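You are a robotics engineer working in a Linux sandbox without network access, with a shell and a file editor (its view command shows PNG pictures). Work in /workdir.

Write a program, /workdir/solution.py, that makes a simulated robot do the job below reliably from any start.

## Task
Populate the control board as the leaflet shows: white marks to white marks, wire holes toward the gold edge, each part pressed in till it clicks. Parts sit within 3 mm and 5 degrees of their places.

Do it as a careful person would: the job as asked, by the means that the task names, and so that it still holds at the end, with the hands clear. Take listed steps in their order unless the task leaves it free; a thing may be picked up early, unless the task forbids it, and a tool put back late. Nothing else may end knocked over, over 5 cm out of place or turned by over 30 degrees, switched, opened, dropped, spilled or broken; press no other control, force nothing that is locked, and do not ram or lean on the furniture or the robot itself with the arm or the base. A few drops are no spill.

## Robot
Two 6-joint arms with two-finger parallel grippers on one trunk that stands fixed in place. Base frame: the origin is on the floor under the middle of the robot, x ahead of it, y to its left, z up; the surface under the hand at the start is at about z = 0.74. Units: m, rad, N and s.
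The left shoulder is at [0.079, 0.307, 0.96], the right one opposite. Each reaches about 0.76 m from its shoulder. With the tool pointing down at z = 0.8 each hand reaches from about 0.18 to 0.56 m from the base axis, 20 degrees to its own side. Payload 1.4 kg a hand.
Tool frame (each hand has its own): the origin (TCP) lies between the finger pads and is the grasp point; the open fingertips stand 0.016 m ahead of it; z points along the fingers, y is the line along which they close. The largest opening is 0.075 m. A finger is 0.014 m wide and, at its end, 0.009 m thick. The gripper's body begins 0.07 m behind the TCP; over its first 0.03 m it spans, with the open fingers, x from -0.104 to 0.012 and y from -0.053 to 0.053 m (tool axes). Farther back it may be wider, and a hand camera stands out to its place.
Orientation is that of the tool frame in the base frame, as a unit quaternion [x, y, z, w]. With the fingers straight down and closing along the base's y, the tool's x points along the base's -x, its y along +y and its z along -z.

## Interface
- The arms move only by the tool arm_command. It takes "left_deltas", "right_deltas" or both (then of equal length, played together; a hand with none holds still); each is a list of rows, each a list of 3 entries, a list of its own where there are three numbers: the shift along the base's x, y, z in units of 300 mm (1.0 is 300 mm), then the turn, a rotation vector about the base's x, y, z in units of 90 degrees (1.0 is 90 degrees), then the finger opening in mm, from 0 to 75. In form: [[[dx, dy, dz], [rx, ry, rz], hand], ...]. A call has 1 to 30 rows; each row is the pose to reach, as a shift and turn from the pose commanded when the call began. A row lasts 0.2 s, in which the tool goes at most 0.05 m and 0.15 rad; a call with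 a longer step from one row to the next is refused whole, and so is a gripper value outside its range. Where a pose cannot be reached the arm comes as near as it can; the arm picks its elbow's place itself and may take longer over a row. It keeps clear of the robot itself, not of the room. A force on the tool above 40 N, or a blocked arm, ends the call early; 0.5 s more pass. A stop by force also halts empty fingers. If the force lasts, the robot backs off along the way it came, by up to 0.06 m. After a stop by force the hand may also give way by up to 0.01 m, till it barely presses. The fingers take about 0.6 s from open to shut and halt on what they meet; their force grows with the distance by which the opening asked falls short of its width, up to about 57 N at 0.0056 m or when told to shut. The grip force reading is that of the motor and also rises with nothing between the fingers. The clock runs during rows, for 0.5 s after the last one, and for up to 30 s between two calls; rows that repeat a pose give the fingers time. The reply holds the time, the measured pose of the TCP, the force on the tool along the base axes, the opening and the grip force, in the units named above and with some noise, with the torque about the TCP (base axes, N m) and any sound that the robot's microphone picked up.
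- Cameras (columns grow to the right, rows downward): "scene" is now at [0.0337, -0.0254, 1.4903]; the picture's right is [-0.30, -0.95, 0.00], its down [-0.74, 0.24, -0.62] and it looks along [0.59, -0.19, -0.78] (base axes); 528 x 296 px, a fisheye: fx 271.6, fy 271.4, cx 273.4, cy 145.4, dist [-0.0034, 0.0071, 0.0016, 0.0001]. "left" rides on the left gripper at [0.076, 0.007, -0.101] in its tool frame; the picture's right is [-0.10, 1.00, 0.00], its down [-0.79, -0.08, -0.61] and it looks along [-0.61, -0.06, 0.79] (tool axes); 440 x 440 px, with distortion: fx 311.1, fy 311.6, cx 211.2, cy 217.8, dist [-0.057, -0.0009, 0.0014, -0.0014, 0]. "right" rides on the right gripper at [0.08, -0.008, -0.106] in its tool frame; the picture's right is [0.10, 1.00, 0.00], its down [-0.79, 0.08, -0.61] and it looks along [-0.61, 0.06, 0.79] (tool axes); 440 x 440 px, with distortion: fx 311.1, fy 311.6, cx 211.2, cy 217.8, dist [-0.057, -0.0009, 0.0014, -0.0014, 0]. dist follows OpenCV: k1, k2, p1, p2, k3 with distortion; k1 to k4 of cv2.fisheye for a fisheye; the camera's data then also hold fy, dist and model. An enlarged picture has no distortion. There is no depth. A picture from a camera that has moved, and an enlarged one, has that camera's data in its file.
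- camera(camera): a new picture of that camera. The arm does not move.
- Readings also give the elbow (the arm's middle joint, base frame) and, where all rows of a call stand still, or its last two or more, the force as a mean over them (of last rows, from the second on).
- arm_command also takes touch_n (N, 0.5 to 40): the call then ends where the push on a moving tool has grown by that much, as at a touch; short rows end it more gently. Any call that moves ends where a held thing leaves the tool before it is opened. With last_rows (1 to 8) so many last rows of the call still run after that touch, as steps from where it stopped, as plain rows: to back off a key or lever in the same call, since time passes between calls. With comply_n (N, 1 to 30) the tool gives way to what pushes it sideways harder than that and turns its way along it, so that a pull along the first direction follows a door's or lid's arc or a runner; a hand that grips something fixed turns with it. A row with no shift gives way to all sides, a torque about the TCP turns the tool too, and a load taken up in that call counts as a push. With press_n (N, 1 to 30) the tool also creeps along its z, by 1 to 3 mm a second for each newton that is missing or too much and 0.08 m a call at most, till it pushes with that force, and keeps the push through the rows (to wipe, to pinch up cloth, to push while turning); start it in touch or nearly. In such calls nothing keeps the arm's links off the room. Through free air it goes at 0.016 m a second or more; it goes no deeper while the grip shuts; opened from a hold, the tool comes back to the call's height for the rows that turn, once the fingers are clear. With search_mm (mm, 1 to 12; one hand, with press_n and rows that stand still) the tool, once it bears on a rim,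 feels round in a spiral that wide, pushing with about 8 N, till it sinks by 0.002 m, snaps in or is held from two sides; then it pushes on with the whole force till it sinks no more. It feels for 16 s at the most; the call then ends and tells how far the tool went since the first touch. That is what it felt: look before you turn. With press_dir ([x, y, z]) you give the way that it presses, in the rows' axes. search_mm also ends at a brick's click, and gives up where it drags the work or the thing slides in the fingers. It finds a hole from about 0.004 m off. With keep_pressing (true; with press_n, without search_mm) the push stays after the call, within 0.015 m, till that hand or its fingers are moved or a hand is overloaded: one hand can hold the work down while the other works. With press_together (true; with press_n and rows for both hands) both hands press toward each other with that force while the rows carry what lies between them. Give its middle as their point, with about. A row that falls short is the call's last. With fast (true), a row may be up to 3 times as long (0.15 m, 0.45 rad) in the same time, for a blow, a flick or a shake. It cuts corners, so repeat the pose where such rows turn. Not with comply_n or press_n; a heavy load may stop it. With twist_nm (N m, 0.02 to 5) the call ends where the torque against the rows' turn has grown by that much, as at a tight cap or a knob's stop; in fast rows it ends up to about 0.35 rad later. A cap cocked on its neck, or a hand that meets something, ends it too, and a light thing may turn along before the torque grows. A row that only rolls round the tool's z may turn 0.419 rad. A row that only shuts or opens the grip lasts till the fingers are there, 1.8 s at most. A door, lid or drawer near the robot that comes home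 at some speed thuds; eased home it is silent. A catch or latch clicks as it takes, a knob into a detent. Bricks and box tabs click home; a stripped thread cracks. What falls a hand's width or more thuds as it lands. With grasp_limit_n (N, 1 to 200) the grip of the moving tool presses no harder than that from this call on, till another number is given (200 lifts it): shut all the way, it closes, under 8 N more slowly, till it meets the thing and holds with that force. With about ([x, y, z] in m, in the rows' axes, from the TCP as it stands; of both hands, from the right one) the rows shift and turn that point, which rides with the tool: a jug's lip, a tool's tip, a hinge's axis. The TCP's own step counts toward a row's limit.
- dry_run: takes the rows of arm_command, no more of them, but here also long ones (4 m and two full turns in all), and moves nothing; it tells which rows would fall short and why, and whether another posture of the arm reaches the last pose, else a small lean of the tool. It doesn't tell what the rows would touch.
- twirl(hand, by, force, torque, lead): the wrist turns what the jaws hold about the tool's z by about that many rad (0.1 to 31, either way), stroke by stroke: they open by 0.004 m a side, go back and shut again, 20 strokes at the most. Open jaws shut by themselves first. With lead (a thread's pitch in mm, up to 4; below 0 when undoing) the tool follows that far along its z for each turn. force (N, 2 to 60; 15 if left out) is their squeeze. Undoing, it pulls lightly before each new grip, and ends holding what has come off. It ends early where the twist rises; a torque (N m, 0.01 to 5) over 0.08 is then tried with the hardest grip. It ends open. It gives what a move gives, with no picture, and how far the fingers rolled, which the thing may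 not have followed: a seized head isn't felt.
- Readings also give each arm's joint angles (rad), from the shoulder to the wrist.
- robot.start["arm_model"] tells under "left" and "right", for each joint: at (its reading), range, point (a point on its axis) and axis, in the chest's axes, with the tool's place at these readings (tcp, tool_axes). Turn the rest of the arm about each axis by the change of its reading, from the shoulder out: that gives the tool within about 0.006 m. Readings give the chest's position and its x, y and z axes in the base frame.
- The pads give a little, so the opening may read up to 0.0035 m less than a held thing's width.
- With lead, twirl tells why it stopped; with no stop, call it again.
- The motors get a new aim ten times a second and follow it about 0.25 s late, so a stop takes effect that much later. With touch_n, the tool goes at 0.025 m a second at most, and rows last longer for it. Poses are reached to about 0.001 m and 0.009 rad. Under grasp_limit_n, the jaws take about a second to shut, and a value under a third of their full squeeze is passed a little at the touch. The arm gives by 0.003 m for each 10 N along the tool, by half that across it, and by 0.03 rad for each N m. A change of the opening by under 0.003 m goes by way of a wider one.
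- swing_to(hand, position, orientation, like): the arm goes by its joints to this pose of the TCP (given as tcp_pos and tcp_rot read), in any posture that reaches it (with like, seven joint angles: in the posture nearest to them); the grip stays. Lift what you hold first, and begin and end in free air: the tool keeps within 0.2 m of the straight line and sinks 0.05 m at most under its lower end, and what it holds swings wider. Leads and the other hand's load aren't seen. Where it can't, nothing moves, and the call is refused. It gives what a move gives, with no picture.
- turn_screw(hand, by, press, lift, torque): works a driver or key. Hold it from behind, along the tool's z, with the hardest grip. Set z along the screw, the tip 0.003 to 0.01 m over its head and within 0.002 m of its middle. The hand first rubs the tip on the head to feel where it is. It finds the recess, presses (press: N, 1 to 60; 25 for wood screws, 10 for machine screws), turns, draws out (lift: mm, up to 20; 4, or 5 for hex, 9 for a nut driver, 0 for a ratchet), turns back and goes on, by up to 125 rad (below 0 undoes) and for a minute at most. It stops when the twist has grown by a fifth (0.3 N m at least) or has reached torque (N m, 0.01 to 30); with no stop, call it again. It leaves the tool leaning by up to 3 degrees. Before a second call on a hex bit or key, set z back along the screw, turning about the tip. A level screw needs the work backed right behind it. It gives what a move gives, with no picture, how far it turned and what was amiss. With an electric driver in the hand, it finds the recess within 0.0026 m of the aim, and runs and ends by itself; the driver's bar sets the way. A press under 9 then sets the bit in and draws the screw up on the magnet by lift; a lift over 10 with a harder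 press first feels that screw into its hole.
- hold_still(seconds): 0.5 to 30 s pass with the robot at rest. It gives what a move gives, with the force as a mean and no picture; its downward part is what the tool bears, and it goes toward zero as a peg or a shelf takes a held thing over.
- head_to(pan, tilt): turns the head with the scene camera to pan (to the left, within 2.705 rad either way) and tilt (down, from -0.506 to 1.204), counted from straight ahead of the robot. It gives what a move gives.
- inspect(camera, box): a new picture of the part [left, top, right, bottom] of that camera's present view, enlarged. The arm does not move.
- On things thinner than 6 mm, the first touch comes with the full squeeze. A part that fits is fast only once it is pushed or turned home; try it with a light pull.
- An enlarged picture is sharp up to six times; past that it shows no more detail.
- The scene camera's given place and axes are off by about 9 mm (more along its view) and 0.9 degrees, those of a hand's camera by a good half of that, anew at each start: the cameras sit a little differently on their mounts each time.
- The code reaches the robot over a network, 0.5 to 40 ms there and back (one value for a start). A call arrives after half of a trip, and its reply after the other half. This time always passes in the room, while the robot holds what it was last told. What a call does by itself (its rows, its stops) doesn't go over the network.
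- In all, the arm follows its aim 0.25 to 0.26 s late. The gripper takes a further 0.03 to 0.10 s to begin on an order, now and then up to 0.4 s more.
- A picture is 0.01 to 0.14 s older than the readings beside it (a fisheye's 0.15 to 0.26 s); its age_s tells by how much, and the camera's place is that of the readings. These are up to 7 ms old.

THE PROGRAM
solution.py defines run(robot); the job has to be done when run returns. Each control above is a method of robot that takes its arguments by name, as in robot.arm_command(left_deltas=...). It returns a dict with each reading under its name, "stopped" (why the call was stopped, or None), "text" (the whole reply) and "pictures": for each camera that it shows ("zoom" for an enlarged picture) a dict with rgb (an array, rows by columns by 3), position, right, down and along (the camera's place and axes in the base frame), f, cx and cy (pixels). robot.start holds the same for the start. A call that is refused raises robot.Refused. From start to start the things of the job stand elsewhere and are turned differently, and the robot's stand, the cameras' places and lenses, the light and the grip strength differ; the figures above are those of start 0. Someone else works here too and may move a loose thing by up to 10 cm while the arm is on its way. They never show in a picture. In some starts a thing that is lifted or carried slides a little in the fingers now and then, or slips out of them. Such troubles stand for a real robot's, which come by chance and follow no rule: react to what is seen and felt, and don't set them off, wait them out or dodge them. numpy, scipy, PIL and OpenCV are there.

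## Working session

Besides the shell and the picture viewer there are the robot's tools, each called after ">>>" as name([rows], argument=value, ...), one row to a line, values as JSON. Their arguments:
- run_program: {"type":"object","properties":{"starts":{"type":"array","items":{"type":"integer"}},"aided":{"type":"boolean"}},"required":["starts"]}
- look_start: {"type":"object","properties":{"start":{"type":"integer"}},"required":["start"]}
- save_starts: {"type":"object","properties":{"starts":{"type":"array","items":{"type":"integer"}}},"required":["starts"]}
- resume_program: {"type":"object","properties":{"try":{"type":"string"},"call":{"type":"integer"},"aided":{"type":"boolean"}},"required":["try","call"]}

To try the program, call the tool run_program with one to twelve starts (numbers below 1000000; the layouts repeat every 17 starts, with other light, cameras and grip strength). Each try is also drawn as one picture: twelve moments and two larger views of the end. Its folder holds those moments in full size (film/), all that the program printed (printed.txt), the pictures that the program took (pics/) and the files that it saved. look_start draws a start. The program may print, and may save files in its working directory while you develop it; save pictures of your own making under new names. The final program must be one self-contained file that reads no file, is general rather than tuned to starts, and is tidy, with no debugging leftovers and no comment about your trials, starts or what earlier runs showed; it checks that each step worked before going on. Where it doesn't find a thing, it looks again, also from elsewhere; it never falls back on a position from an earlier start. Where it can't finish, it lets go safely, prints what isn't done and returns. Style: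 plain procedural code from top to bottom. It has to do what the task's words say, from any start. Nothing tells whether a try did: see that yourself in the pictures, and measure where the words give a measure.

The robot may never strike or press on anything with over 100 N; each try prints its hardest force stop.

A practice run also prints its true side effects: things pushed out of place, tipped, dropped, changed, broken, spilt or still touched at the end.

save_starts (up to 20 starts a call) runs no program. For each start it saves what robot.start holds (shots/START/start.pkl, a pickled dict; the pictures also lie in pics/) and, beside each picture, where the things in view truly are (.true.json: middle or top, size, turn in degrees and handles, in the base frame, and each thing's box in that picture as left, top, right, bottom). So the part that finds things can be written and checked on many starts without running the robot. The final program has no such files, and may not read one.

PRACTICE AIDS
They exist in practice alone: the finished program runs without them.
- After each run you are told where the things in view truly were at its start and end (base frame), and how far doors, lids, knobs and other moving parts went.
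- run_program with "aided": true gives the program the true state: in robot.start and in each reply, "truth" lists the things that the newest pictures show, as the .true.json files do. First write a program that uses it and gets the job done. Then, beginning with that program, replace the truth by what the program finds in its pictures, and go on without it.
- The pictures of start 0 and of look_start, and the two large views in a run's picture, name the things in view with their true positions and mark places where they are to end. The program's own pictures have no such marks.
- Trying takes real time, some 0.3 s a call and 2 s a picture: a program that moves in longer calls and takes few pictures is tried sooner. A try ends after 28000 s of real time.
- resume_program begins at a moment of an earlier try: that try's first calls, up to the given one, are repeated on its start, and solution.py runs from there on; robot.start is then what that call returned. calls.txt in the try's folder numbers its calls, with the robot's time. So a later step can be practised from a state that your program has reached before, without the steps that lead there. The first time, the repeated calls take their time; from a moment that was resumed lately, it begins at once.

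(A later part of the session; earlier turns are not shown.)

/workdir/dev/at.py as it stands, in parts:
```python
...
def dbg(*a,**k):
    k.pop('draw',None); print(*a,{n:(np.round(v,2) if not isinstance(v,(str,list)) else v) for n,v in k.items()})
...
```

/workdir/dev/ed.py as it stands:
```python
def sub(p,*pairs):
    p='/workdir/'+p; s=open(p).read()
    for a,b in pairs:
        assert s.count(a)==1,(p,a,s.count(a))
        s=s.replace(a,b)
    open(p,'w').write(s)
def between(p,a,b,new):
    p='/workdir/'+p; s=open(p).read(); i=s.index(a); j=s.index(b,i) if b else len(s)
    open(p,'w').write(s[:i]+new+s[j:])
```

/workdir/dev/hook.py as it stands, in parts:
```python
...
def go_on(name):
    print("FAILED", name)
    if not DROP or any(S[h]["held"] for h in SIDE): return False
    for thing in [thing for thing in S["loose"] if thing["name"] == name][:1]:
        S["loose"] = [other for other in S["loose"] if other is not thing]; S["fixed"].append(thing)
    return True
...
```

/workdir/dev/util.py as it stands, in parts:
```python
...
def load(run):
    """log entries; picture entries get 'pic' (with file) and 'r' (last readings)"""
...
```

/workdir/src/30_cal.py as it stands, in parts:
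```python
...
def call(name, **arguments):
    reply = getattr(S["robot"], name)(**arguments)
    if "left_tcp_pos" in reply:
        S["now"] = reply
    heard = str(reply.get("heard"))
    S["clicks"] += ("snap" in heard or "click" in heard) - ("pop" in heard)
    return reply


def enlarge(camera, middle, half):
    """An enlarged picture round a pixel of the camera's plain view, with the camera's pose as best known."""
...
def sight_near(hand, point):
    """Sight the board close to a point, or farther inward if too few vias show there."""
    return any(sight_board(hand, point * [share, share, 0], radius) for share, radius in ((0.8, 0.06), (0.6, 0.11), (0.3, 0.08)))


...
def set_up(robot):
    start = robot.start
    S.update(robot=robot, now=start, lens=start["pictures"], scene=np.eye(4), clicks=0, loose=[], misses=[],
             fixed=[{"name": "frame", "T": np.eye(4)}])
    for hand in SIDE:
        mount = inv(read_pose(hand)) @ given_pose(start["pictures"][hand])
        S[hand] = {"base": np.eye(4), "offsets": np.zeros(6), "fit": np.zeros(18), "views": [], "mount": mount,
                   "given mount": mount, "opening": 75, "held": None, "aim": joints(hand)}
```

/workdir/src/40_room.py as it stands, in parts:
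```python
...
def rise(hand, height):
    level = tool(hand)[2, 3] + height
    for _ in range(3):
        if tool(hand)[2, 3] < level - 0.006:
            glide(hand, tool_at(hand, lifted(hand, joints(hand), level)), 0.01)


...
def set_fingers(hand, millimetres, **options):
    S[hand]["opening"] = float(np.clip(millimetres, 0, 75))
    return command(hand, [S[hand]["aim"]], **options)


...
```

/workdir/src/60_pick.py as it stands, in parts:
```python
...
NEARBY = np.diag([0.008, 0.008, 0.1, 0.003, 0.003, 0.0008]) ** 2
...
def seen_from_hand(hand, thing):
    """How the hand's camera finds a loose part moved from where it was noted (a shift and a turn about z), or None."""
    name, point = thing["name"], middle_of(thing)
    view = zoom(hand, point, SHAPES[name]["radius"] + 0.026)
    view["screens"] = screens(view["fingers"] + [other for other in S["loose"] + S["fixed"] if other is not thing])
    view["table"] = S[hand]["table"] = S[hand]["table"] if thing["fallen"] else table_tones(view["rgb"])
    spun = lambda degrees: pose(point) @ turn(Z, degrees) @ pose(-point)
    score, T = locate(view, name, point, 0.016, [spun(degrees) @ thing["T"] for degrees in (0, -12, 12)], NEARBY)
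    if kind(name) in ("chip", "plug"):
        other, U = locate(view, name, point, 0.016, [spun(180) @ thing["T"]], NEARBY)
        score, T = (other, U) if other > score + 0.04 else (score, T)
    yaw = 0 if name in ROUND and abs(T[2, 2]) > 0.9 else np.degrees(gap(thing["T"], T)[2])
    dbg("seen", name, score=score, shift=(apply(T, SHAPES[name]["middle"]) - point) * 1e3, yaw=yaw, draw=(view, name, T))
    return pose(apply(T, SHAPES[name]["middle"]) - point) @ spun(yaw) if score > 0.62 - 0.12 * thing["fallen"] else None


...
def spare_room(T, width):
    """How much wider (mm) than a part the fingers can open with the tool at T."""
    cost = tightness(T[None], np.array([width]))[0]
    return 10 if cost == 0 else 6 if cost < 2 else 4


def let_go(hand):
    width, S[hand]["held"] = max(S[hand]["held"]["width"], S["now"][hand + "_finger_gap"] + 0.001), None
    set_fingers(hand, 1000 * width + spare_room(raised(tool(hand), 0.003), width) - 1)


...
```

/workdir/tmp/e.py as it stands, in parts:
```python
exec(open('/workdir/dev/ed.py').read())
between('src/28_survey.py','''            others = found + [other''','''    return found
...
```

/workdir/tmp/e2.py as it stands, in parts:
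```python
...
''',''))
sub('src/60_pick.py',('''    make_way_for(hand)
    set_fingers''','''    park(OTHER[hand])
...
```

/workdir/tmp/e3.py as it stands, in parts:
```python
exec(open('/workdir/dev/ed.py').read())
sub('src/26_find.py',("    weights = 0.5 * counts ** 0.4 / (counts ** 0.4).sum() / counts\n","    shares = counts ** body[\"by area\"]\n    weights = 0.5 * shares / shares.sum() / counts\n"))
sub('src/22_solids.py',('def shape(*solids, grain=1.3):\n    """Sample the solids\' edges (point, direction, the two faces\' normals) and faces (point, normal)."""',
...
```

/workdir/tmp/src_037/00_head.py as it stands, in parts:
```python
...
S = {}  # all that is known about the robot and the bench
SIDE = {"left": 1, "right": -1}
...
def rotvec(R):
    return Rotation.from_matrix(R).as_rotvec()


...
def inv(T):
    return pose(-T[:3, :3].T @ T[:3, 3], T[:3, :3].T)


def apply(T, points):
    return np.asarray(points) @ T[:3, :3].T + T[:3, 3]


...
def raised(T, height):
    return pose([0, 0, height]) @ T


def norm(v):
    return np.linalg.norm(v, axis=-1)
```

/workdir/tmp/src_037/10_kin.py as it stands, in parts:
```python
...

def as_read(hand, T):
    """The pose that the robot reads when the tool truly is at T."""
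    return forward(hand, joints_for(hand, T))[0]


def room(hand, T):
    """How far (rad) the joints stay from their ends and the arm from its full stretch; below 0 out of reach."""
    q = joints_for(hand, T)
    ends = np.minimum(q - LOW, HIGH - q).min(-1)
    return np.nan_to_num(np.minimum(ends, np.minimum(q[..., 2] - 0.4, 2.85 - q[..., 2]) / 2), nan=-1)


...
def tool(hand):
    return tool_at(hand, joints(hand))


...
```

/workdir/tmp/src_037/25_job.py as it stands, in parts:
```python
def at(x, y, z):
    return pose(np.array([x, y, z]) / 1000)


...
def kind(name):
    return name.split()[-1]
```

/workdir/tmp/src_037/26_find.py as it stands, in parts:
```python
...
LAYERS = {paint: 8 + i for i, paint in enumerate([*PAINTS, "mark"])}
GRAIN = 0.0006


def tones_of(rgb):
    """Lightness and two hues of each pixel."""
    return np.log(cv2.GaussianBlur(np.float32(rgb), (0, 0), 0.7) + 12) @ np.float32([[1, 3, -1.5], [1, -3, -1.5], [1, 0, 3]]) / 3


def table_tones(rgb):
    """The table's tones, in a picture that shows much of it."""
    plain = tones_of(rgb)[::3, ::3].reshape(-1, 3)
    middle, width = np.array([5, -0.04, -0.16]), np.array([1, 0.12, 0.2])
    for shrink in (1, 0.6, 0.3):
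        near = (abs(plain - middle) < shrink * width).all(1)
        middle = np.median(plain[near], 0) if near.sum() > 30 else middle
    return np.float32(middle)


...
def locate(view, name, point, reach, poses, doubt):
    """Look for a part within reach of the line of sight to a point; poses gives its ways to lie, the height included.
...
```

View /workdir/tmp/a.png

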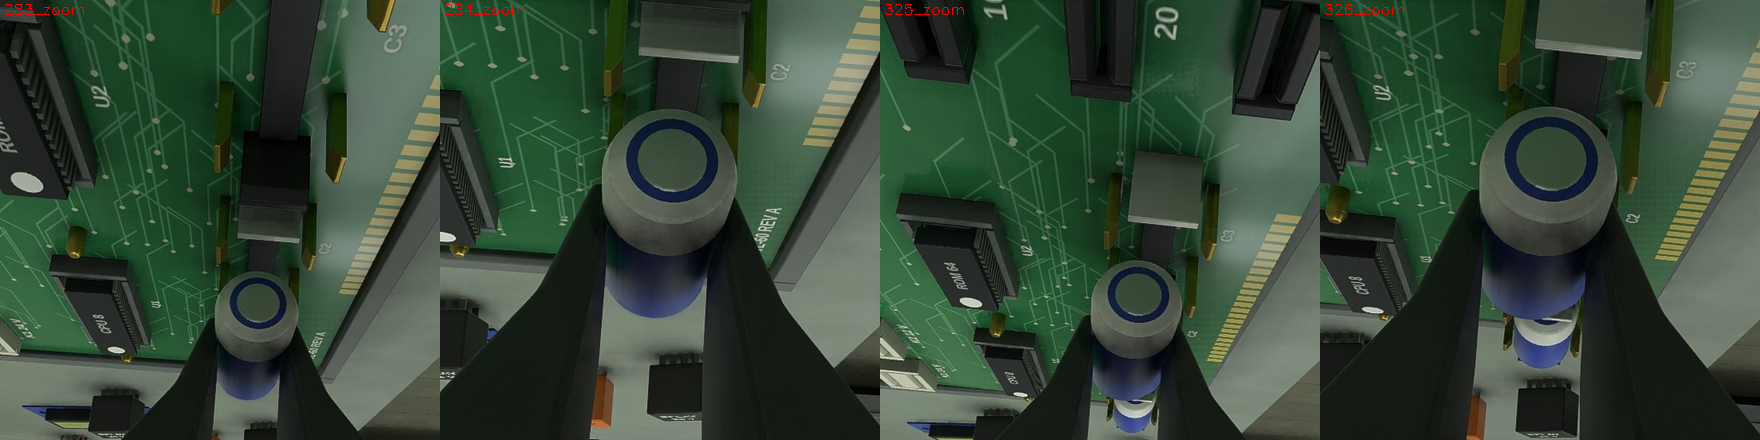

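```bash
cd /workdir && cat > tmp/t4.py <<'E'
exec(open('/workdir/dev/at.py').read())
import collections
C=collections.defaultdict(collections.Counter); big=[]
for d in sorted(glob.glob('/workdir/runs/0[34]*_start*')):
    if not os.path.exists(d+'/log.pkl') or '037' in d: continue
    L=pickle.load(open(d+'/log.pkl','rb'))['log']; name=None
    lines=[l.split() for l in open(d+'/dbg.txt')]
    first=[int(w[0]) for w in lines if w[1]=='=====']
    for w in lines:
        if w[1]=='=====': name=' '.join(w[2:])
        if w[1]=='left':
            n=int(w[0]); e=L[n-1]
            for h in SIDE:
                if h+'_deltas' in e['args']: C[kind(name)][round(e['args'][h+'_deltas'][-1][2])]+=1
    for n in range(first[0] if first else len(L),len(L)-1):
        for h in SIDE:
            A,B=L[n]['arms'][h],L[n+1]['arms'][h]
            if not np.allclose(A['base'],B['base']):
                S.clear(); S['now']=[x for x in L[:n+1] if 'left_tcp_pos' in x][-1]; S[h]=dict(A); a=tool(h)@A['mount']; S[h]=dict(B); b=tool(h)@B['mount']; p=tool(h)[:3,3]*[1,1,0]
                D=b@inv(a); big.append((norm(apply(D,p)-p)*1e3,norm(rotvec(D[:3,:3]))*1e3,os.path.basename(d),n))
for k,c in C.items(): print(k,sorted(c.items()))
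big.sort(reverse=True); print(len(big),np.percentile([b[0] for b in big],[50,90,99]))
for b in big[:12]: print(round(b[0],1),round(b[1]),b[2:])
E
python3 tmp/t4.py; cat src/50_plan.py
```

```text
# ---------------------------------------------------------------- grasps
# A grasp is the tool's pose in the part's frame.

# The boxes on which the fingers may lie (mm): the axes along which they may close, the box's size, the height of its
# middle, its turn about x (degrees) and what it costs to use it.
GRIPS = {"long chip": [((0, 1), (16, 52, 6), 7.3, 0, 0)], "short chip": [((0, 1), (16, 36.8, 6), 7.3, 0, 0)],
         "capacitor": [((0,), (18, 18, 16), 23, 0, 0), ((0,), (18, 18, 16), 26, 0, 0), ((0,), (18, 18, 16), 34, 0, 0.1)],
         "relay": [((0, 1), (21, 28, 24), 17.5, 0, 0)],
         "fuse": [((0, 1), (5.5, 19, 5), 17.5, 0, 0), ((1,), (5.5, 20, 19), 10, 90, 1),
                  ((1,), (5.5, 26, 8), 10, 50, 3), ((1,), (5.5, 26, 8), 10, -50, 3)],
         "grey plug": [((0, 1), (15, 22.3, 15), 14.5, 0, 0)], "green plug": [((0, 1), (15, 32.5, 15), 14.5, 0, 0)],
         "spacer": [((0,), (12, 12, 13), 15.3, 0, 0)], "display": [((0, 1), (28, 62, 6.5), 7.35, 0, 0)]}
PAD = np.array([(x, 0, z) for x in np.linspace(-7.5, 6.5, 15) for z in np.linspace(0.5, 15.5, 16)])
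REGRASP = 3
FUSE_TOP = 0.0195 * Z  # a fuse that is held by its ends turns about this point


@functools.cache
def grasps_of(name):
    """All grasps of a part, with their widths and how much worse each is than a deep one."""
    found = []
    for axes, size, height, twist, flaw in GRIPS.get(name) or GRIPS[kind(name)]:
        for axis, quarter in itertools.product(axes, range(4)):
            closing = np.eye(3)[axis]
            down = rot(closing * quarter * np.pi / 2) @ -Z
            extent = abs(down @ size)
            for sign, tilt, share in itertools.product((1, -1), range(-55, 56, 5), (1, 0.75, 0.6)):
                depth, z = share * min(extent - 0.6, 16), rot(closing * np.radians(tilt)) @ down
                if name in ROUND and quarter % 2 and depth < extent / 2 + 2:
                    continue
                R = np.c_[np.cross(sign * closing, z), sign * closing, z]
                pad = PAD @ R.T
                sunk = pad @ down - (pad @ down).max() + depth
                shift = down * (sunk[sunk > 0].mean() - extent / 2) - pad[sunk > 0].mean(0)
                found.append((at(0, 0, height) @ turn(X, twist) @ pose(shift / 1000, R), size[axis] / 1000,
                              flaw + (1.5 + 3 * (extent < 7 and kind(name) == "fuse")) * (1 - share) + 0.4 * (size[axis] > 35)))
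    return [np.array(column) for column in zip(*found)]


def alike(name, T, grasped):
    """The poses (..., k, 4, 4) that look the same as T, as far as that makes a difference to a grasp or a placing."""
    step = 15 if name in ROUND else 360 if grasped else SYMMETRY.get(kind(name), 360)
    return np.asarray(T)[..., None, :, :] @ np.array([turn(Z, degrees) for degrees in range(0, 360, step)])


def tightness(T, widths):
    """0 where the gripper has room to spare, up to 2 where it has little, 4 where it barely fits, and else infinite."""
    costs, tight = np.zeros(len(T)), np.arange(len(T))
    for cost, less, swell, slack, errors in ((1, 0, 1, 1, [0]), (1.8, 0, 0, 1, [-0.0025, 0.0025]), (4, 0, 0, 1, [0]), (np.inf, 0.0035, 0, 0, [0])):
        aside = np.zeros_like(T[tight])
        aside[:, :2, 3] = T[tight, :2, 0]
        tight = tight[np.min([clearance(T[tight] + error * aside, widths[tight] - less, swell, slack) for error in errors], 0) < 0.0002]
        costs[tight] = cost
    return costs


def off_trunk(T):
    """How far the gripper at the poses T stays in front of the robot's trunk or over it."""
    T = (inv(S["base"]) @ T)[:, :3:2]
    return (GRIPPER[GRIPPER[:, 4] > 1, :3] @ T[..., :3].transpose(0, 2, 1) + T[:, None, :, 3] - TRUNK / 1000).max(2).min(1)


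def pose_costs(hand, poses, grasps, widths, exact=False, askew=0.2):
    """What it costs (n, m) to hold a part at each of the poses with each of the grasps; infinite where it can't be.

    With exact the part is to be pressed in. The motors' aim then runs ahead of the tool and needs more room from
    the trunk, and the display can't be held by its ends, as the spacers' pegs stand there. The fingers close along
    a line that is level to within askew (rad).
    """
    up = poses[:, 2, :3]
    costs = np.full((len(poses), len(grasps)), np.inf)
    level = (abs(up @ grasps[:, :3, 1].T) < askew) | (widths == 0)
    i, j = np.nonzero(level & (up @ grasps[:, :3, 2].T < -0.5) & ~(exact & (widths > 0.05)))
    T = poses[i] @ grasps[j]
    free = np.minimum(room(hand, T), room(hand, raised(T, 0.03)) + 0.02)
    fits = (free > 0.04) & (off_trunk(T) > 0.021 if exact else True)
    i, j, T, free = (values[fits] for values in (i, j, T, free))
    for first in range(0, len(T), 4000):
        k = slice(first, first + 4000)
        costs[i[k], j[k]] = (0.8 * tightness(T[k], widths[j[k]]) + (1.5 + 2 * exact) * (1 + T[k, 2, 2]) + 20 * T[k, 2, 1] ** 2
                             + (2 + exact) * np.maximum(0, 1 - free[k] / 0.3) ** 2)
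    return costs


def blade_angle(grasps):
    """How far (degrees) a held part's underside points from along the fingers toward the camera's side."""
    return np.degrees(np.arctan2(-grasps[..., 2, 0], -grasps[..., 2, 2]))


def wipe(hand, start, end, hinge=np.array([-0.004, 0, 0.0135])):
    """The tool's poses that swing a fuse's blades from one angle to another on a wall of an empty socket, or None.

    The fuse turns about the hinge, a point of the tool.
    """
    way, reach = np.sign(start - end), FUSE_TOP[2]
    for tilt in sorted(range(-10, 51, 5), key=lambda tilt: abs(tilt - 0.45 * start - 0.55 * end)):
        slant = np.radians(np.linspace(start, end, 7) - tilt)
        height = reach * np.cos(np.maximum(way * slant, 0)) + 0.0025
        ahead = way * 0.0085 + np.where(way * slant > 0, reach * np.sin(slant), (height - 0.008) * np.tan(slant))
        for wall in ("J4", "J6") if abs(start - tilt) < 43 else ():
            path = np.array([SOCKETS[wall][1] @ pose([x, 0, z]) @ turn(Y, -tilt) @ DOWN @ pose(-hinge) for x, z in zip(ahead, height)])
            if min(room(hand, path).min(), room(hand, raised(path, 0.03)).min()) > 0.1 and clearance(path, 0.019, 0, 0).min() > -0.001:
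                return path
    return None


def after_pivot(hand, goal):
    """The cost of seating a fuse after a pivot, and the best angle of its blades."""
    grasps, widths, flaws = grasps_of("fuse")
    costs = pose_costs(hand, alike("fuse", goal, False), grasps, widths, True).min(0) + flaws
    costs += np.where((abs(blade_angle(grasps) - 20) < 21) & (widths == 0.019), abs(blade_angle(grasps) - 20) / 50, np.inf)
    return costs.min(), blade_angle(grasps[costs.argmin()])


def seating_costs(hand, name, goal, grasps, widths):
    """What it costs to seat a part from each grasp; a fuse that is held by its ends may be pivoted first."""
    costs = pose_costs(hand, alike(name, goal, False), grasps, widths, True).min(0)
    if kind(name) == "fuse":
        (cost, end), angles = after_pivot(hand, goal), blade_angle(grasps)
        can = (widths == 0.019) & (angles > end) & (angles < 81) & (grasps[:, 2, 3] + 0.0125 * grasps[:, 2, 2] > 0.012)
        costs = np.where(can & (wipe(hand, 80, end) is not None), np.minimum(costs, cost + 0.7 + abs(angles - 73) / 50), costs)
    return costs


def free_spots(radius):
    """Points of the table with this much room round them, the handiest first."""
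    spots = np.array([(x, y, TABLE) for x in np.arange(-0.1, 0.24, 0.02) for y in np.arange(-0.44, 0.45, 0.02)])
    ring = np.array([(r * np.cos(a), r * np.sin(a), 0) for r in np.linspace(0, 1, 4) for a in np.arange(16) * np.pi / 8])
    spots = spots[(abs(height_under(spots[:, None] + radius * ring, 4) - TABLE) < 0.001).all(1)]
    crowd = (height_under(spots[:, None] + 0.07 * ring, 5) > TABLE + 0.001).mean(1)
    chosen = []
    for spot in spots[np.argsort(crowd + abs(spots - S["base"][:3, 3] - 0.42 * X) @ [2, 1.5, 0])]:
        if len(chosen) < 20 and all(norm(spot - other) > 0.07 for other in chosen):
            chosen.append(spot)
    return chosen


def layovers(name, up):
    """Poses in which a part can rest on free table to be gripped anew; up is its present upward axis."""
    faces = RESTS[kind(name)]
    if name == "capacitor":
        faces = (3,)
    elif resting(name, faces[0])[2, :3] @ up > 0.7 or kind(name) == "fuse" and abs(up[0]) > 0.7:
        faces = faces[:1]
    return np.array([pose(spot) @ turn(Z, yaw) @ resting(name, face) for spot in free_spots(SHAPES[name]["radius"]) for face in faces
                     for yaw in range(0, 360, 360 if name in ROUND and face in (0, 5) else 30)])


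def leaning(name, T):
    """The poses (..., k, 4, 4) in which a part may be let go to come to rest at T: a capacitor may lean on an end."""
    leans = [np.eye(4)] + [at(0, -9, end) @ turn(X, degrees * (1 if end else -1)) @ at(0, 9, -end)
                           for end in (0, 46) for degrees in (15, 30, 42) if name == "capacitor"]
    return np.asarray(T)[..., None, :, :] @ np.array(leans)


def holding_costs(hand, name, poses, grasps, widths):
    poses = alike(name, poses, True)
    return pose_costs(hand, poses.reshape(-1, 4, 4), grasps, widths).reshape(*poses.shape[:2], -1).min(1)


def ways_on(name, goal, up):
    """Layovers, the cost of finishing from each, and for each hand the cost of finishing from each grasp."""
    grasps, widths, flaws = grasps_of(name)
    stops = layovers(name, up)
    holding = np.array([holding_costs(hand, name, stops, grasps, widths) for hand in SIDE])
    onward = np.array([seating_costs(hand, name, goal, grasps, widths) for hand in SIDE])
    for _ in range(3):
        rest = REGRASP + (holding + (onward + flaws)[:, None]).min((0, 2))
        onward = np.minimum(onward, (holding + rest[:, None]).min(1))
    return stops, rest, onward


def toppling_costs(name, grasps):
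    """What it costs to lay a capacitor down from a grasp that doesn't let it lie level; other parts can't be."""
    slant = np.minimum(abs(blade_angle(grasps) + 38), abs(blade_angle(grasps) - 142))
    return np.where((slant < 41) & (name == "capacitor"), REGRASP + 0.5 + slant / 30, np.inf)


def reachable(hand, T):
    """Take the other arm aside, and ask the robot whether this one would get to T without meeting its body."""
    park(OTHER[hand])
    q = joints_for(hand, T)
    path = [*np.linspace(joints(hand), lifted(hand, q, 0.2), 12)[1:], lifted(hand, q, T[2, 3] + 0.04), q]
    return f"{len(path)} (" not in call("dry_run", **rows_to(hand, path))["text"]


def grasp_choices(thing, goal):
    """The ways to take a loose part on toward its goal, the best first: cost, hand, the tool's pose and the width."""
    name = thing["name"]
    map_heights(but=thing)
    grasps, widths, flaws = grasps_of(name)
    poses = alike(name, thing["T"], True)
    picking = np.array([pose_costs(hand, poses, grasps, widths, askew=0.2 + 0.25 * thing["fallen"]) + flaws for hand in SIDE])
    onward = np.array([seating_costs(hand, name, goal, grasps, widths) for hand in SIDE])
    costs = picking + np.minimum(onward, toppling_costs(name, grasps))[:, None]
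    if costs.min() > REGRASP + 1 + 3 * (name == "capacitor"):
        costs = np.minimum(costs, picking + ways_on(name, goal, thing["T"][2, :3])[2][:, None])
    order = np.unravel_index(np.argsort(costs, axis=None)[:40], costs.shape)
    return [(costs[h, k, g], list(SIDE)[h], poses[k] @ grasps[g], widths[g]) for h, k, g in zip(*order) if costs[h, k, g] < np.inf]


def top_of(name, T):
    corners = apply(T, SHAPES[name]["corners"])
    top = corners[corners[:, 2] > corners[:, 2].max() - 0.0012]
    return np.r_[(top.min(0) + top.max(0))[:2] / 2, top[:, 2].max()]


def fingertip_pose(hand, point, shift):
    """The cost and the tool's pose for setting the shut fingertips on a point, from where they can move by the shift."""
    tips = np.array([turn(Y, tilt) @ DOWN @ at(0.55 * np.clip(tilt, -10, 10), 0, -15.5) for tilt in range(-50, 21, 10)]
                    + [turn(X, tilt) @ DOWN @ at(0, 2.4 * np.sign(tilt), -15.5) for tilt in (-55, -45, 45, 55)])
    poses = np.array([pose(point + share * shift) @ turn(Z, yaw) for yaw in range(0, 360, 15) for share in np.linspace(0, 1, 5)])
    costs = pose_costs(hand, poses, tips, np.zeros(len(tips)), True).reshape(-1, 5, len(tips)).max(1)
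    yaw, tip = np.unravel_index(costs.argmin(), costs.shape)
    return costs.min(), poses[5 * yaw] @ tips[tip]


def settled(name, T):
    """The pose of a part at T once it has slid off what it leans on, resting on z = 0; a fuse topples onto its side."""
    up, middle = T[2, :3] + 1e-6, apply(T, SHAPES[name]["middle"])
    up = T[:3, :3] @ (up * (X if kind(name) == "fuse" else X + Y if name in ROUND and abs(up[2]) < 0.7 else abs(up) == abs(up).max()))
    axis = np.cross(up, Z) + 1e-12
    T = pose(middle, rot(axis / norm(axis) * np.arctan2(norm(axis), up[2]))) @ pose(-middle) @ T
    return raised(T, -apply(T, SHAPES[name]["corners"])[:, 2].min())


def drag_choice(thing, goal, limit, failed):
    """The hand, its pose and the shift by which to slide a part so that it costs less than limit to go on; or None."""
    name, middle, flat = thing["name"], middle_of(thing), settled(thing["name"], thing["T"])
    map_heights(but=thing)
    grasps, widths, flaws = grasps_of(name)
    inner = lambda T: middle * [0.15, 0.15, 0] + apply(T, SHAPES[name]["faces"][::3, 0]) * [0.85, 0.85, 1]
    shifts = np.array([[apply(turn(Z, yaw), r * X) for r in np.arange(1, 49) * 0.003] for yaw in range(0, 360, 20)])
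    moved = inner(thing["T"]) + shifts[:, :, None]
    sunk = np.clip(height_under(moved, 0) - moved[..., 2] - 0.001, 0, 0.01).mean(2)
    climbs = np.maximum.accumulate(sunk - np.minimum.accumulate(sunk, 1), 1)[:, 3::4].ravel()
    shifts = shifts[:, 3::4].reshape(-1, 3)
    floors = height_under(inner(flat) + shifts[:, None], 0)
    fits = (np.ptp(floors, axis=1) < 0.0015) & (middle[0] + shifts[:, 0] > min(-0.13, middle[0])) & (climbs < 0.002)
    if not fits.any():
        return None
    shifts, poses = shifts[fits], np.array([pose(shift + floor * Z) @ flat for shift, floor in zip(shifts[fits], floors[fits, 0])])
    onward = np.minimum(ways_on(name, goal, flat[2, :3])[2], toppling_costs(name, grasps)) + flaws
    costs = np.min([holding_costs(hand, name, poses, grasps, widths) + rest for hand, rest in zip(SIDE, onward)], (0, 2))
    costs += 10 * (name in ROUND and abs(flat[2, 2]) > 0.9)  # it may topple
    costs += 20 * norm(shifts) + 15000 * climbs[fits] + 6 * sum(norm(middle + shifts - T[:3, 3]) < 0.025 for T in failed)
    for i in np.argsort(costs)[:min(20, (costs < limit).sum())]:
        for cost, T, hand in sorted(((*fingertip_pose(hand, top_of(name, thing["T"]), shifts[i]), hand) for hand in SIDE),
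                                    key=lambda choice: choice[0]):
            if cost < np.inf and reachable(hand, T):
                dbg("drag", hand, after=costs[i], cost=cost, shift=shifts[i] * 1e3, climb=climbs[fits][i] * 1e3)
                return hand, T, shifts[i]
    return NoneTraceback (most recent call last):
  File "/workdir/tmp/t4.py", line 7, in <module>
    lines=[l.split() for l in open(d+'/dbg.txt')]
                              ~~~~^^^^^^^^^^^^^^
FileNotFoundError: [Errno 2] No such file or directory: '/workdir/runs/033_start6/dbg.txt'
```

```bash
cd /workdir && sed -i "s#runs/0\[34\]\*_start\*'#runs/0*_start*'#; s#or '037' in d#or int(os.path.basename(d)[:3])<38#" tmp/t4.py && python3 tmp/t4.py
```

```text
chip [(25, 45), (40, 19), (46, 6)]
capacitor [(21, 15), (23, 35), (27, 44), (40, 10)]
relay [(30, 58), (33, 1), (37, 73), (40, 4)]
fuse [(28, 99)]
plug [(24, 20), (31, 26), (42, 20)]
spacer [(21, 64)]
display [(37, 31), (40, 1)]
1606 [1.211  2.5156 3.7368]
8.9 21 ('040_start93', 311)
7.0 38 ('040_start93', 289)
5.6 9 ('040_start93', 370)
5.0 16 ('040_start82', 86)
4.5 4 ('039_start76', 217)
4.2 6 ('040_start93', 379)
4.2 19 ('040_start82', 104)
4.2 10 ('040_start79', 136)
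4.1 9 ('040_start86', 521)
4.1 10 ('039_start66', 119)
4.1 7 ('038_start57', 139)
3.9 9 ('039_start63', 561)
```

```bash
cd /workdir && cp -r src tmp/src_040 && cat mk.sh dev/hook.py dev/ed.py && grep -n -E "dbg\(|note\(|truth_check|fallen_truth|trouble\(|keep_case|go_on|traceback" src/*.py | grep -v -E "^[^:]+:[0-9]+: +(dbg|note|truth_check|fallen_truth|trouble|keep_case)\(" | cut -c1-150; grep -n -E "dbg\(.*(sight_|travel|push\()" src/*.py | cut -c1-150
```

```text
#!/bin/bash
# usage: mk.sh file...  -> solution.py = src + given dev files + hook
cd /workdir; cat src/*.py "$@" dev/hook.py > solution.py; python3 -c "import ast;ast.parse(open('solution.py').read())"

# ======== development logging (not part of the final program)
import pickle, time, os, traceback
LOG = []
T0, LIMIT = time.time(), 3600
_call = call
def call(name, **k):
    t = time.time()
    if t - T0 > LIMIT: raise RuntimeError("dev time limit")
    r = _call(name, **k)
    e = {a: b for a, b in r.items() if a != "pictures"}
    e["pics"] = {c: {a: b for a, b in p.items() if a != "rgb"} for c, p in r.get("pictures", {}).items()}
    e.update(name=name, args=k, real=time.time() - t, n=len(LOG) + 1, tag=S.get("tag"), scene=S["scene"],
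             arms={h: {a: (b.copy() if hasattr(b, "copy") else b) for a, b in S[h].items() if a != "views"} for h in SIDE if h in S})
    LOG.append(e)
    if e.get("heard") or e.get("stopped") or "out of reach" in e.get("text", ""): dbg("      !", e.get("heard"), e.get("stopped"), [l for l in e["text"].split("\n") if "out of reach" in l])
    if len(LOG) % 100 == 0: pickle.dump({"log": LOG}, open("log.pkl", "wb"))
    return r
def note(**k):
    LOG[-1].setdefault("note", {}).update(k)
def snapshot():
    return pickle.dumps({k: v for k, v in S.items() if k not in ("robot", "now")})
_run = run
def run(robot):
    np.set_printoptions(precision=2, suppress=True, linewidth=200)
    try:
        _run(robot)
    except Exception:
        print(traceback.format_exc()[-250:]); dbg("CRASH", traceback.format_exc().replace("\n", " | "))
    finally:
        pickle.dump({"start": {a: b for a, b in robot.start.items() if a != "pictures"}, "log": LOG, "S": snapshot()}, open("log.pkl", "wb"))
SHOTS = []
def dbg(tag, *a, draw=None, **k):
    def f(v): return "%.2f" % v if isinstance(v, (float, np.floating)) else str(np.round(v, 1)) if isinstance(v, np.ndarray) else str(v)
    line = " ".join([str(len(LOG)), tag, *map(str, a), *(n + "=" + f(v) for n, v in k.items())])
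    if draw is not None:
        view, name, T = draw
        im = cv2.resize(np.ascontiguousarray(view["rgb"][..., ::-1]), None, fx=1.5, fy=1.5)
        for p in project(view, outline(view, SHAPES[name], T)[0]): cv2.circle(im, tuple(np.int32(((p + 0.5) * 1.5 - 0.5) * 16).tolist()), 12, (0, 0, 255), -1, cv2.LINE_AA, 4)
        cv2.imwrite("d%04d_%s.jpg" % (len(LOG), tag), im)
    open("dbg.txt", "a").write(line + "\n")
def sounds():
    return S["now"].get("heard"), S["now"]["stopped"]
def truth_check(hand, goal, name=None):
    if "truth" not in S["robot"].start: return
    est = goal if name else held_pose(hand); name = name or S[hand]["held"]["name"]
    call("camera", camera=hand); tr = LOG[-1].get("truth", [])
    B = np.r_[np.round((-S["base"][:2, 3] - [0.34, 0.02]) / 0.05) * 0.05 + [0.34, 0.02], 0.756]; m = apply(est, SHAPES[name]["middle"])
    t = min(tr, key=lambda t: norm(np.array(t["centre"]) - B - m), default=None)
    if t: dbg("   truth", t["name"], off_est=(np.array(t["centre"]) - B - m) * 1e3, off_goal=(np.array(t["centre"]) - B - apply(goal, SHAPES[name]["middle"])) * 1e3, yaw=t.get("yaw"), tilt=t.get("tilt"))
def fallen_truth(name, T):
    if "truth" not in S["robot"].start: return
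    B = np.r_[np.round((-S["base"][:2, 3] - [0.34, 0.02]) / 0.05) * 0.05 + [0.34, 0.02], 0.756]; m = apply(T, SHAPES[name]["middle"])
    t = min(LOG[-1].get("truth", []), key=lambda t: norm(np.array(t["centre"]) - B - m), default=None)
    if t: dbg("   truth", t["name"], off_est=(np.array(t["centre"]) - B - m) * 1e3, yaw=t.get("yaw"), tilt=t.get("tilt"), est_tilt=np.degrees(np.arccos(T[2, 2])))
DROPPED = {}
def trouble(hand, name, goal):
    if "rng" not in DROPPED:
        DROPPED["rng"] = np.random.default_rng(int(1e4 * sum(abs(x) for x in S["robot"].start["left_tcp_pos"])) + SEED)
    key, rng = tuple(np.round(goal[:2, 3], 3)), DROPPED["rng"]
    if key in DROPPED or not holds(hand) or seating_pose(hand, goal) is None: return
    DROPPED[key] = 1
    if rng.random() > DROP.get(kind(name), 0): return
    T = seating_pose(hand, goal) @ S[hand]["held"]["grasp"]
    for _ in range(30):
        U = pose(np.r_[np.clip(goal[:2, 3] + rng.normal(0, 0.03, 2), [-0.08, -0.12], [0.08, 0.12]) - goal[:2, 3], rng.uniform(0.015, 0.045)]) @ T
        if room(hand, U) > 0.05 and path_clearance(hand, [joints_for(hand, U)] * 1 + [joints_for(hand, raised(U, 0.01))]) > 0.008: break
    else: return
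    travel(hand, U)
    dbg("DROP", at=apply(held_pose(hand), SHAPES[name]["middle"]) * 1e3)
    set_fingers(hand, 1000 * S[hand]["held"]["width"] + 8); call("hold_still", seconds=0.5)
DROP, SEED = {}, 0
def skip(name): return kind(name) in SKIP
SKIP = []
def go_on(name):
    print("FAILED", name)
    if not DROP or any(S[h]["held"] for h in SIDE): return False
    for thing in [thing for thing in S["loose"] if thing["name"] == name][:1]:
        S["loose"] = [other for other in S["loose"] if other is not thing]; S["fixed"].append(thing)
    return True
def keep_case(views, thing):
    B = np.r_[np.round((-S["base"][:2, 3] - [0.34, 0.02]) / 0.05) * 0.05 + [0.34, 0.02], 0.756]
    truth = [dict(t, m=np.array(t["centre"]) - B) for e in LOG[-6:] for t in e.get("truth", [])]
    slim = [{k: v for k, v in view.items() if k in ("rgb", "f", "c", "T", "table", "fingers")} for view in views]
    pickle.dump(dict(views=slim, thing=thing, fixed=S["fixed"], loose=[t for t in S["loose"] if t is not thing], base=S["base"], truth=truth), open("case%04d.pkl" % len(LOG), "wb"))
def sub(p,*pairs):
    p='/workdir/'+p; s=open(p).read()
    for a,b in pairs:
        assert s.count(a)==1,(p,a,s.count(a))
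        s=s.replace(a,b)
    open(p,'w').write(s)
def between(p,a,b,new):
    p='/workdir/'+p; s=open(p).read(); i=s.index(a); j=s.index(b,i) if b else len(s)
    open(p,'w').write(s[:i]+new+s[j:])
src/80_run.py:118:            if not place(name, goal) and not go_on(name):
src/70_seat.py:34:    dbg("board", ok=sight_near(hand, path[0][:3, 3] * 0.7))
src/70_seat.py:78:            dbg("board", ok=sight_board(hand, middle * [0.8, 0.8, 0], 0.06))
src/70_seat.py:111:    dbg("wiggle", travel=norm(places[0] - places[1]) * 1e3)
```

```bash
cd /workdir && cat > tmp/e1.py <<'E'
exec(open('/workdir/dev/ed.py').read())
sub('src/26_find.py',('''def table_tones(rgb):
    """The table's tones, in a picture that shows much of it."""
    plain = tones_of(rgb)[::3, ::3].reshape(-1, 3)
    middle, width = np.array([5, -0.04, -0.16]), np.array([1, 0.12, 0.2])
''','''def white_balance(rgb):
    """The colour gains that give the table, which is the commonest light colour of this picture, its plain hue."""
    tones = tones_of(rgb).reshape(-1, 3)
    counts, reds, blues = np.histogram2d(*tones[tones[:, 0] > np.median(tones[:, 0]), 1:].T, 120, [(-0.6, 0.6)] * 2)
    i, j = np.unravel_index(cv2.GaussianBlur(counts, (0, 0), 2).argmax(), counts.shape)
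    red, blue = 1.08 * (TABLE_TONES[1:] - [reds[i:i + 2].mean(), blues[j:j + 2].mean()])
    return np.diag(np.exp([red / 2 - blue / 3, -red / 2 - blue / 3, 2 * blue / 3]))


def table_tones(rgb):
    """The table's tones, in a picture that shows much of it."""
    plain = tones_of(rgb)[::3, ::3].reshape(-1, 3)
    middle, width = TABLE_TONES, np.array([1, 0.12, 0.2])
'''),('GRAIN = 0.0006\n','TABLE_TONES = np.array([5, -0.05, -0.13])\nGRAIN = 0.0006\n'))
sub('src/30_cal.py',('''    S["clicks"] += ("snap" in heard or "click" in heard) - ("pop" in heard)
    return reply
''','''    S["clicks"] += ("snap" in heard or "click" in heard) - ("pop" in heard)
    for picture in reply["pictures"].values() if "camera" in arguments else ():
        picture["rgb"] = cv2.transform(picture["rgb"], S["gains"][arguments["camera"]])
    return reply
'''),('''             fixed=[{"name": "frame", "T": np.eye(4)}])
''','''             fixed=[{"name": "frame", "T": np.eye(4)}],
             gains={camera: white_balance(picture["rgb"]) for camera, picture in start["pictures"].items()})
'''))
sub('src/60_pick.py',('''def let_go(hand):
    width, S[hand]["held"] = max(S[hand]["held"]["width"], S["now"][hand + "_finger_gap"] + 0.001), None
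    set_fingers(hand, 1000 * width + spare_room(raised(tool(hand), 0.003), width) - 1)
''','''def let_go(hand, least=0):
    """Open the fingers as far as there is room, but to least (mm) in any case."""
    width, S[hand]["held"] = max(S[hand]["held"]["width"], S["now"][hand + "_finger_gap"] + 0.001), None
    set_fingers(hand, max(least, 1000 * width + spare_room(raised(tool(hand), 0.003), width) - 1))
'''),('''    score, T = locate(view, name, point, 0.016, [spun(degrees) @ thing["T"] for degrees in (0, -12, 12)], NEARBY)
    if kind(name) in ("chip", "plug"):
        other, U = locate(view, name, point, 0.016, [spun(180) @ thing["T"]], NEARBY)
        score, T = (other, U) if other > score + 0.04 else (score, T)
''','''    for reach in (0.016, 0.028):
        score, T = locate(view, name, point, reach, [spun(degrees) @ thing["T"] for degrees in (0, -12, 12)], NEARBY)
        if score > 0.62 or thing["fallen"]:
            break
    if kind(name) in ("chip", "plug"):
        other, U = locate(view, name, point, reach, [spun(180) @ thing["T"]], NEARBY)
        score, T = (other, U) if other > score + 0.04 else (score, T)
'''))
sub('src/70_seat.py',('''    let_go(hand)
    rise(hand, 0.035)
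    if near and''','''    let_go(hand, 30 * (name == "capacitor"))  # wider than its clips, or the fingers would lift the board by them
    rise(hand, 0.035)
    if near and'''),('''    dbg("board", ok=sight_near(hand, path[0][:3, 3] * 0.7))
''','''    sight_near(hand, path[0][:3, 3] * 0.7)
'''),('''            dbg("board", ok=sight_board(hand, middle * [0.8, 0.8, 0], 0.06))
''','''            sight_board(hand, middle * [0.8, 0.8, 0], 0.06)
'''))
sub('src/80_run.py',('if not place(name, goal) and not go_on(name):','if not place(name, goal):'))
between('src/10_kin.py','def as_read(','def room(','')
s=open('/workdir/dev/hook.py').read()
s+='''_place = place
def place(name, goal): return _place(name, goal) or go_on(name)
_sight_board = sight_board
def sight_board(hand, point, radius):
    ok = _sight_board(hand, point, radius)
    if not ok and len(S[hand]["views"]) > 7: dbg("board", ok=False)
    return ok
'''
open('/workdir/dev/hook.py','w').write(s)
E
python3 tmp/e1.py && grep -n "as_read" dev/*.py | head -3; cat dev/vis.py | head -20; cat src/22_solids.py
```

```text
exec(open('/workdir/dev/util.py').read())
for f in sorted(glob.glob('/workdir/src/*.py')): exec(compile(open(f).read(),f,'exec'))
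from show import pick
def viewof(e,T=None):
    p=e['pic']; return {'rgb':np.ascontiguousarray(img(p)[...,::-1]),'f':p['f'],'c':np.array([p['cx'],p['cy']]),'T':e['note']['T'] if T is None else T}
def draw(v,items,k=2,gain=1.0):
    im=cv2.resize(np.uint8(np.clip(255*(v['rgb'][...,::-1]/255.)**(1/gain),0,255)),None,fx=k,fy=k,interpolation=cv2.INTER_CUBIC)
    for i,(b,T) in enumerate(items):
        P,n,_=outline(v,b,T)
        for p in project(v,P): cv2.circle(im,tuple(np.int32(((p+0.5)*k-0.5)*16)),16*k//2,[(0,0,255),(255,0,255),(255,255,0)][i%3],-1,cv2.LINE_AA,4)
    return im
def fit_dims(build,p,obs,free,steps=(4,2,2,1,1),doubt=None,verbose=True,sig=1.0):
    """obs: list of [view,T]; build(p)->list of solids. poses are refitted per view under doubt"""
    p=dict(p); p0=dict(p); prior=[o[1] for o in obs]
    for step in steps:
        sol=build(p); b=shape(*sol); V=np.vstack([s[0] for s in sol])
        # barycentric coordinates of the samples on vertex pairs
        E=b['edges'];pts=E[:,0]*1e3;dirs=E[:,1]; own=np.repeat(np.arange(len(sol)),[len(s[0]) for s in sol])
        ij=np.zeros((len(pts),2),int);tt=np.zeros(len(pts))
        cnt=[len(shape(s)['edges']) for s in sol]; eo=np.repeat(np.arange(len(sol)),cnt)


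# ---------------------------------------------------------------- shapes made of convex solids (sizes in mm)

def block(x, y, z, paint, soft=0, bevel=(0, 0, 0, 0), depth=0):
    """A box between the limits x, y, z with edges rounded by soft; its top is drawn in by bevel (-x, +x, -y, +y)."""
    x, y, z = (np.add(sorted(limits), [soft, -soft]) for limits in (x, y, z))
    points = [(a, b, c) for a in x for b in y for c in (z[0], z[1] - depth)]
    points += [(a, b, z[1]) for a in x + [bevel[0], -bevel[1]] for b in y + [bevel[2], -bevel[3]]]
    return np.array(points), paint, soft


def drum(x, y, rings, paint, soft=0):
    """An upright solid of revolution from (radius, height) pairs."""
    angles = np.arange(24) * np.pi / 12
    return np.array([(x + r * np.cos(a), y + r * np.sin(a), z) for r, z in rings for a in angles]), paint, soft


def both(half):
    return -half, half


def shape(*solids, grain=1.3, by_area=0.4):
    """Sample the solids' edges (point, direction, the two faces' normals) and faces (point, normal).

    With by_area 0 a small mark counts as much as any other paint when the shape is looked for.
    """
    planes, edges, softs, faces, paints = [], [], [], [], []
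    chance = np.random.default_rng(0)
    for points, paint, soft in solids:
        hull = ConvexHull(points)
        sides, side = np.unique(np.round(hull.equations, 5) + 0.0, axis=0, return_inverse=True)
        planes.append((sides - [0, 0, 0, 0.7 * soft]) * [1, 1, 1, 0.001])
        for i, corners in enumerate(points[hull.simplices]):
            for k, j in enumerate(hull.neighbors[i]):
                a, b = np.delete(corners, k, 0)
                count = round(norm(b - a) / grain + 0.3 * (len(sides) > 20)) if side[i] < side[j] else 0
                edges += [(a + (b - a) * (n + 0.5) / count, (b - a) / norm(b - a), *sides[side[[i, j]], :3])
                          for n in range(count)]
                softs += [soft] * count
            area = norm(np.cross(corners[1] - corners[0], corners[2] - corners[0])) / 2
            normal = sides[side[i], :3]
            for weights in chance.dirichlet([1, 1, 1], int(area / (1.5 * grain) ** 2 + chance.random())):
                faces.append((weights @ corners + soft * normal, normal))
                paints.append(paint)
    faces = np.reshape(faces, (-1, 2, 3)) * [[0.001], [1]]
    bare = np.all([((faces[:, 0] + 5e-5 * faces[:, 1]) @ p[:, :3].T + p[:, 3]).max(1) > 0 for p in planes], 0)
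    hulls = [(points + soft * np.sign(points - points.mean(0))) / 1000 for points, _, soft in solids]
    corners = np.vstack(hulls)
    return {"planes": [p for p, hull in zip(planes, hulls) if np.ptp(hull, axis=0).min() > 0.0009], "hulls": hulls,
            "edges": np.reshape(edges, (-1, 4, 3)) * [[0.001], [1], [1], [1]], "soft": np.array(softs) / 1000,
            "faces": faces[bare], "paints": np.array(paints)[bare], "by area": by_area, "corners": corners,
            "middle": (corners.min(0) + corners.max(0)) / 2, "radius": norm(np.ptp(corners, axis=0)) / 2}


def hides(body, T, eye, points, margin):
    """Which points the body at T, swollen by margin, hides from the eye."""
    eye, points, hidden = apply(inv(T), eye), apply(inv(T), points), np.zeros(len(points), bool)
    for planes in body["planes"]:
        near = planes[:, :3] @ eye + planes[:, 3] - margin
        far = planes[:, :3] @ points.T + planes[:, 3:] - margin
        front = near > 0
        if front.any() and (far[front].max(0) < 0).any():
            t = near[:, None] / (near[:, None] - far + 1e-12)
            enter = np.where(far[front] < 0, t[front], 2).max(0)
            hidden |= enter < np.where(far[~front] > 0, t[~front], 1).min(0, initial=1)
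    return hidden


def in_sight(view, body, T, points):
    eye, pixels = view["T"][:3, 3], project(view, points)
    clear = ((pixels > 4) & (pixels < np.array(view["rgb"].shape[1::-1]) - 5)).all(1) & ((points - eye) @ view["T"][:3, 2] > 0)
    for other, place, margin in [(body, T, -0.00015)] + view.get("screens", []):
        if clear.any():
            clear[clear] = ~hides(other, place, eye, points[clear], margin)
    return clear


def outline(view, body, T, most=400):
    """The visible points on the creases and the silhouette of the body at T, with the edges' normals in the picture."""
    point, along, a, b = body["edges"].transpose(1, 0, 2)
    ray = apply(inv(T), view["T"][:3, 3]) - point
    lean_a, lean_b = (a * ray).sum(1, keepdims=True), (b * ray).sum(1, keepdims=True)
    rim = lean_a * lean_b < 0
    crease = (np.minimum(lean_a, lean_b) > 0.1 * norm(ray)[:, None]) & ((a * b).sum(1, keepdims=True) < 0.92)
    keep = np.flatnonzero(rim | crease)
    keep = keep[::1 + len(keep) // most]
    bulge = np.where(rim, a * abs(lean_b) + b * abs(lean_a), a + b)[keep]
    points = apply(T, point[keep] + bulge / norm(bulge)[:, None] * body["soft"][keep, None])
    clear = in_sight(view, body, T, points)
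    points = points[clear]
    way = project(view, points + 1e-4 * along[keep][clear] @ T[:3, :3].T) - project(view, points)
    return points, way[:, ::-1] * [1, -1] / (norm(way)[:, None] + 1e-12), keep[clear]


# ---------------------------------------------------------------- fitting shapes to pictures

def softened(view, step):
    """The picture's tones, blurred for samples that lie step pixels apart."""
    tones = view.setdefault("tones", {})
    if step not in tones:
        tones[step] = cv2.GaussianBlur(16 * np.sqrt(np.float32(view["rgb"]) + 6), (0, 0), 0.7 * step)
    return tones[step]


def edges_near(view, pixels, normals, step):
    """The offsets (pixels) and the strengths (0 to 1) of the edges that cross each normal."""
    offsets = np.arange(-9, 10) * step
    places = (pixels[:, None, None] + offsets[:, None, None] * normals[:, None, None]
              + step * np.array([-3, -1.5, 0, 1.5, 3])[:, None] * (normals[:, ::-1] * [1, -1])[:, None, None])
    places = np.float32(places).reshape(len(pixels), -1, 2)
    profile = cv2.remap(softened(view, step), places, None, cv2.INTER_LINEAR, borderMode=cv2.BORDER_REPLICATE)
    profile = profile.reshape(len(pixels), len(offsets), -1, 3).mean(2)
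    slope = norm(profile[:, 2:] - profile[:, :-2])
    before, here, after = slope[:, :-2], slope[:, 1:-1], slope[:, 2:]
    peak = (here > before) & (here >= after)
    fine = np.where(peak, (before - after) / (2 * (before + after - 2 * here) - 1e-9), 0)
    return offsets[2:-2] + step * fine, peak * here ** 2 / (here ** 2 + 5.0 ** 2)


def fit_shape(view, body, T, doubt, steps=(4, 2, 1, 1), prior=None):
    """Move the body from T till its edges lie on those of the picture; doubt is the covariance about the prior.

    Gives its pose, the covariance, and the share of its visible edges that the picture bears out.
    """
    prior, weight = T if prior is None else prior, np.linalg.inv(doubt)
    for step in steps:
        points, normals, _ = outline(view, body, T)
        if len(points) < 12:
            return T, doubt, 0
        offsets, strengths = edges_near(view, project(view, points), normals, step)
        J = (normals[:, :, None] * pixel_slopes(view, points, T[:3, 3])).sum(1)
        d, start, share = np.zeros(6), gap(prior, T), min(1, 40 / len(points))
        for width in step * np.array([3, 2.5, 2, 1.5, 1.2, 1, 0.8, 0.8]):
            miss = offsets - (J @ d)[:, None]
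            like = strengths * np.exp(-0.5 * (miss / width) ** 2)
            trust = share * like * like.max(1, keepdims=True) / (like.sum(1, keepdims=True) + 0.05) / (0.8 * step) ** 2
            H = J.T @ (J * trust.sum(1, keepdims=True)) + weight
            d = d + np.linalg.solve(H, J.T @ (trust * miss).sum(1) - weight @ (start + d))
        T = nudge(T, d)
    return T, np.linalg.inv(H), (strengths * np.exp(-0.5 * (miss / (1.5 * step)) ** 2)).max(1).mean()
```

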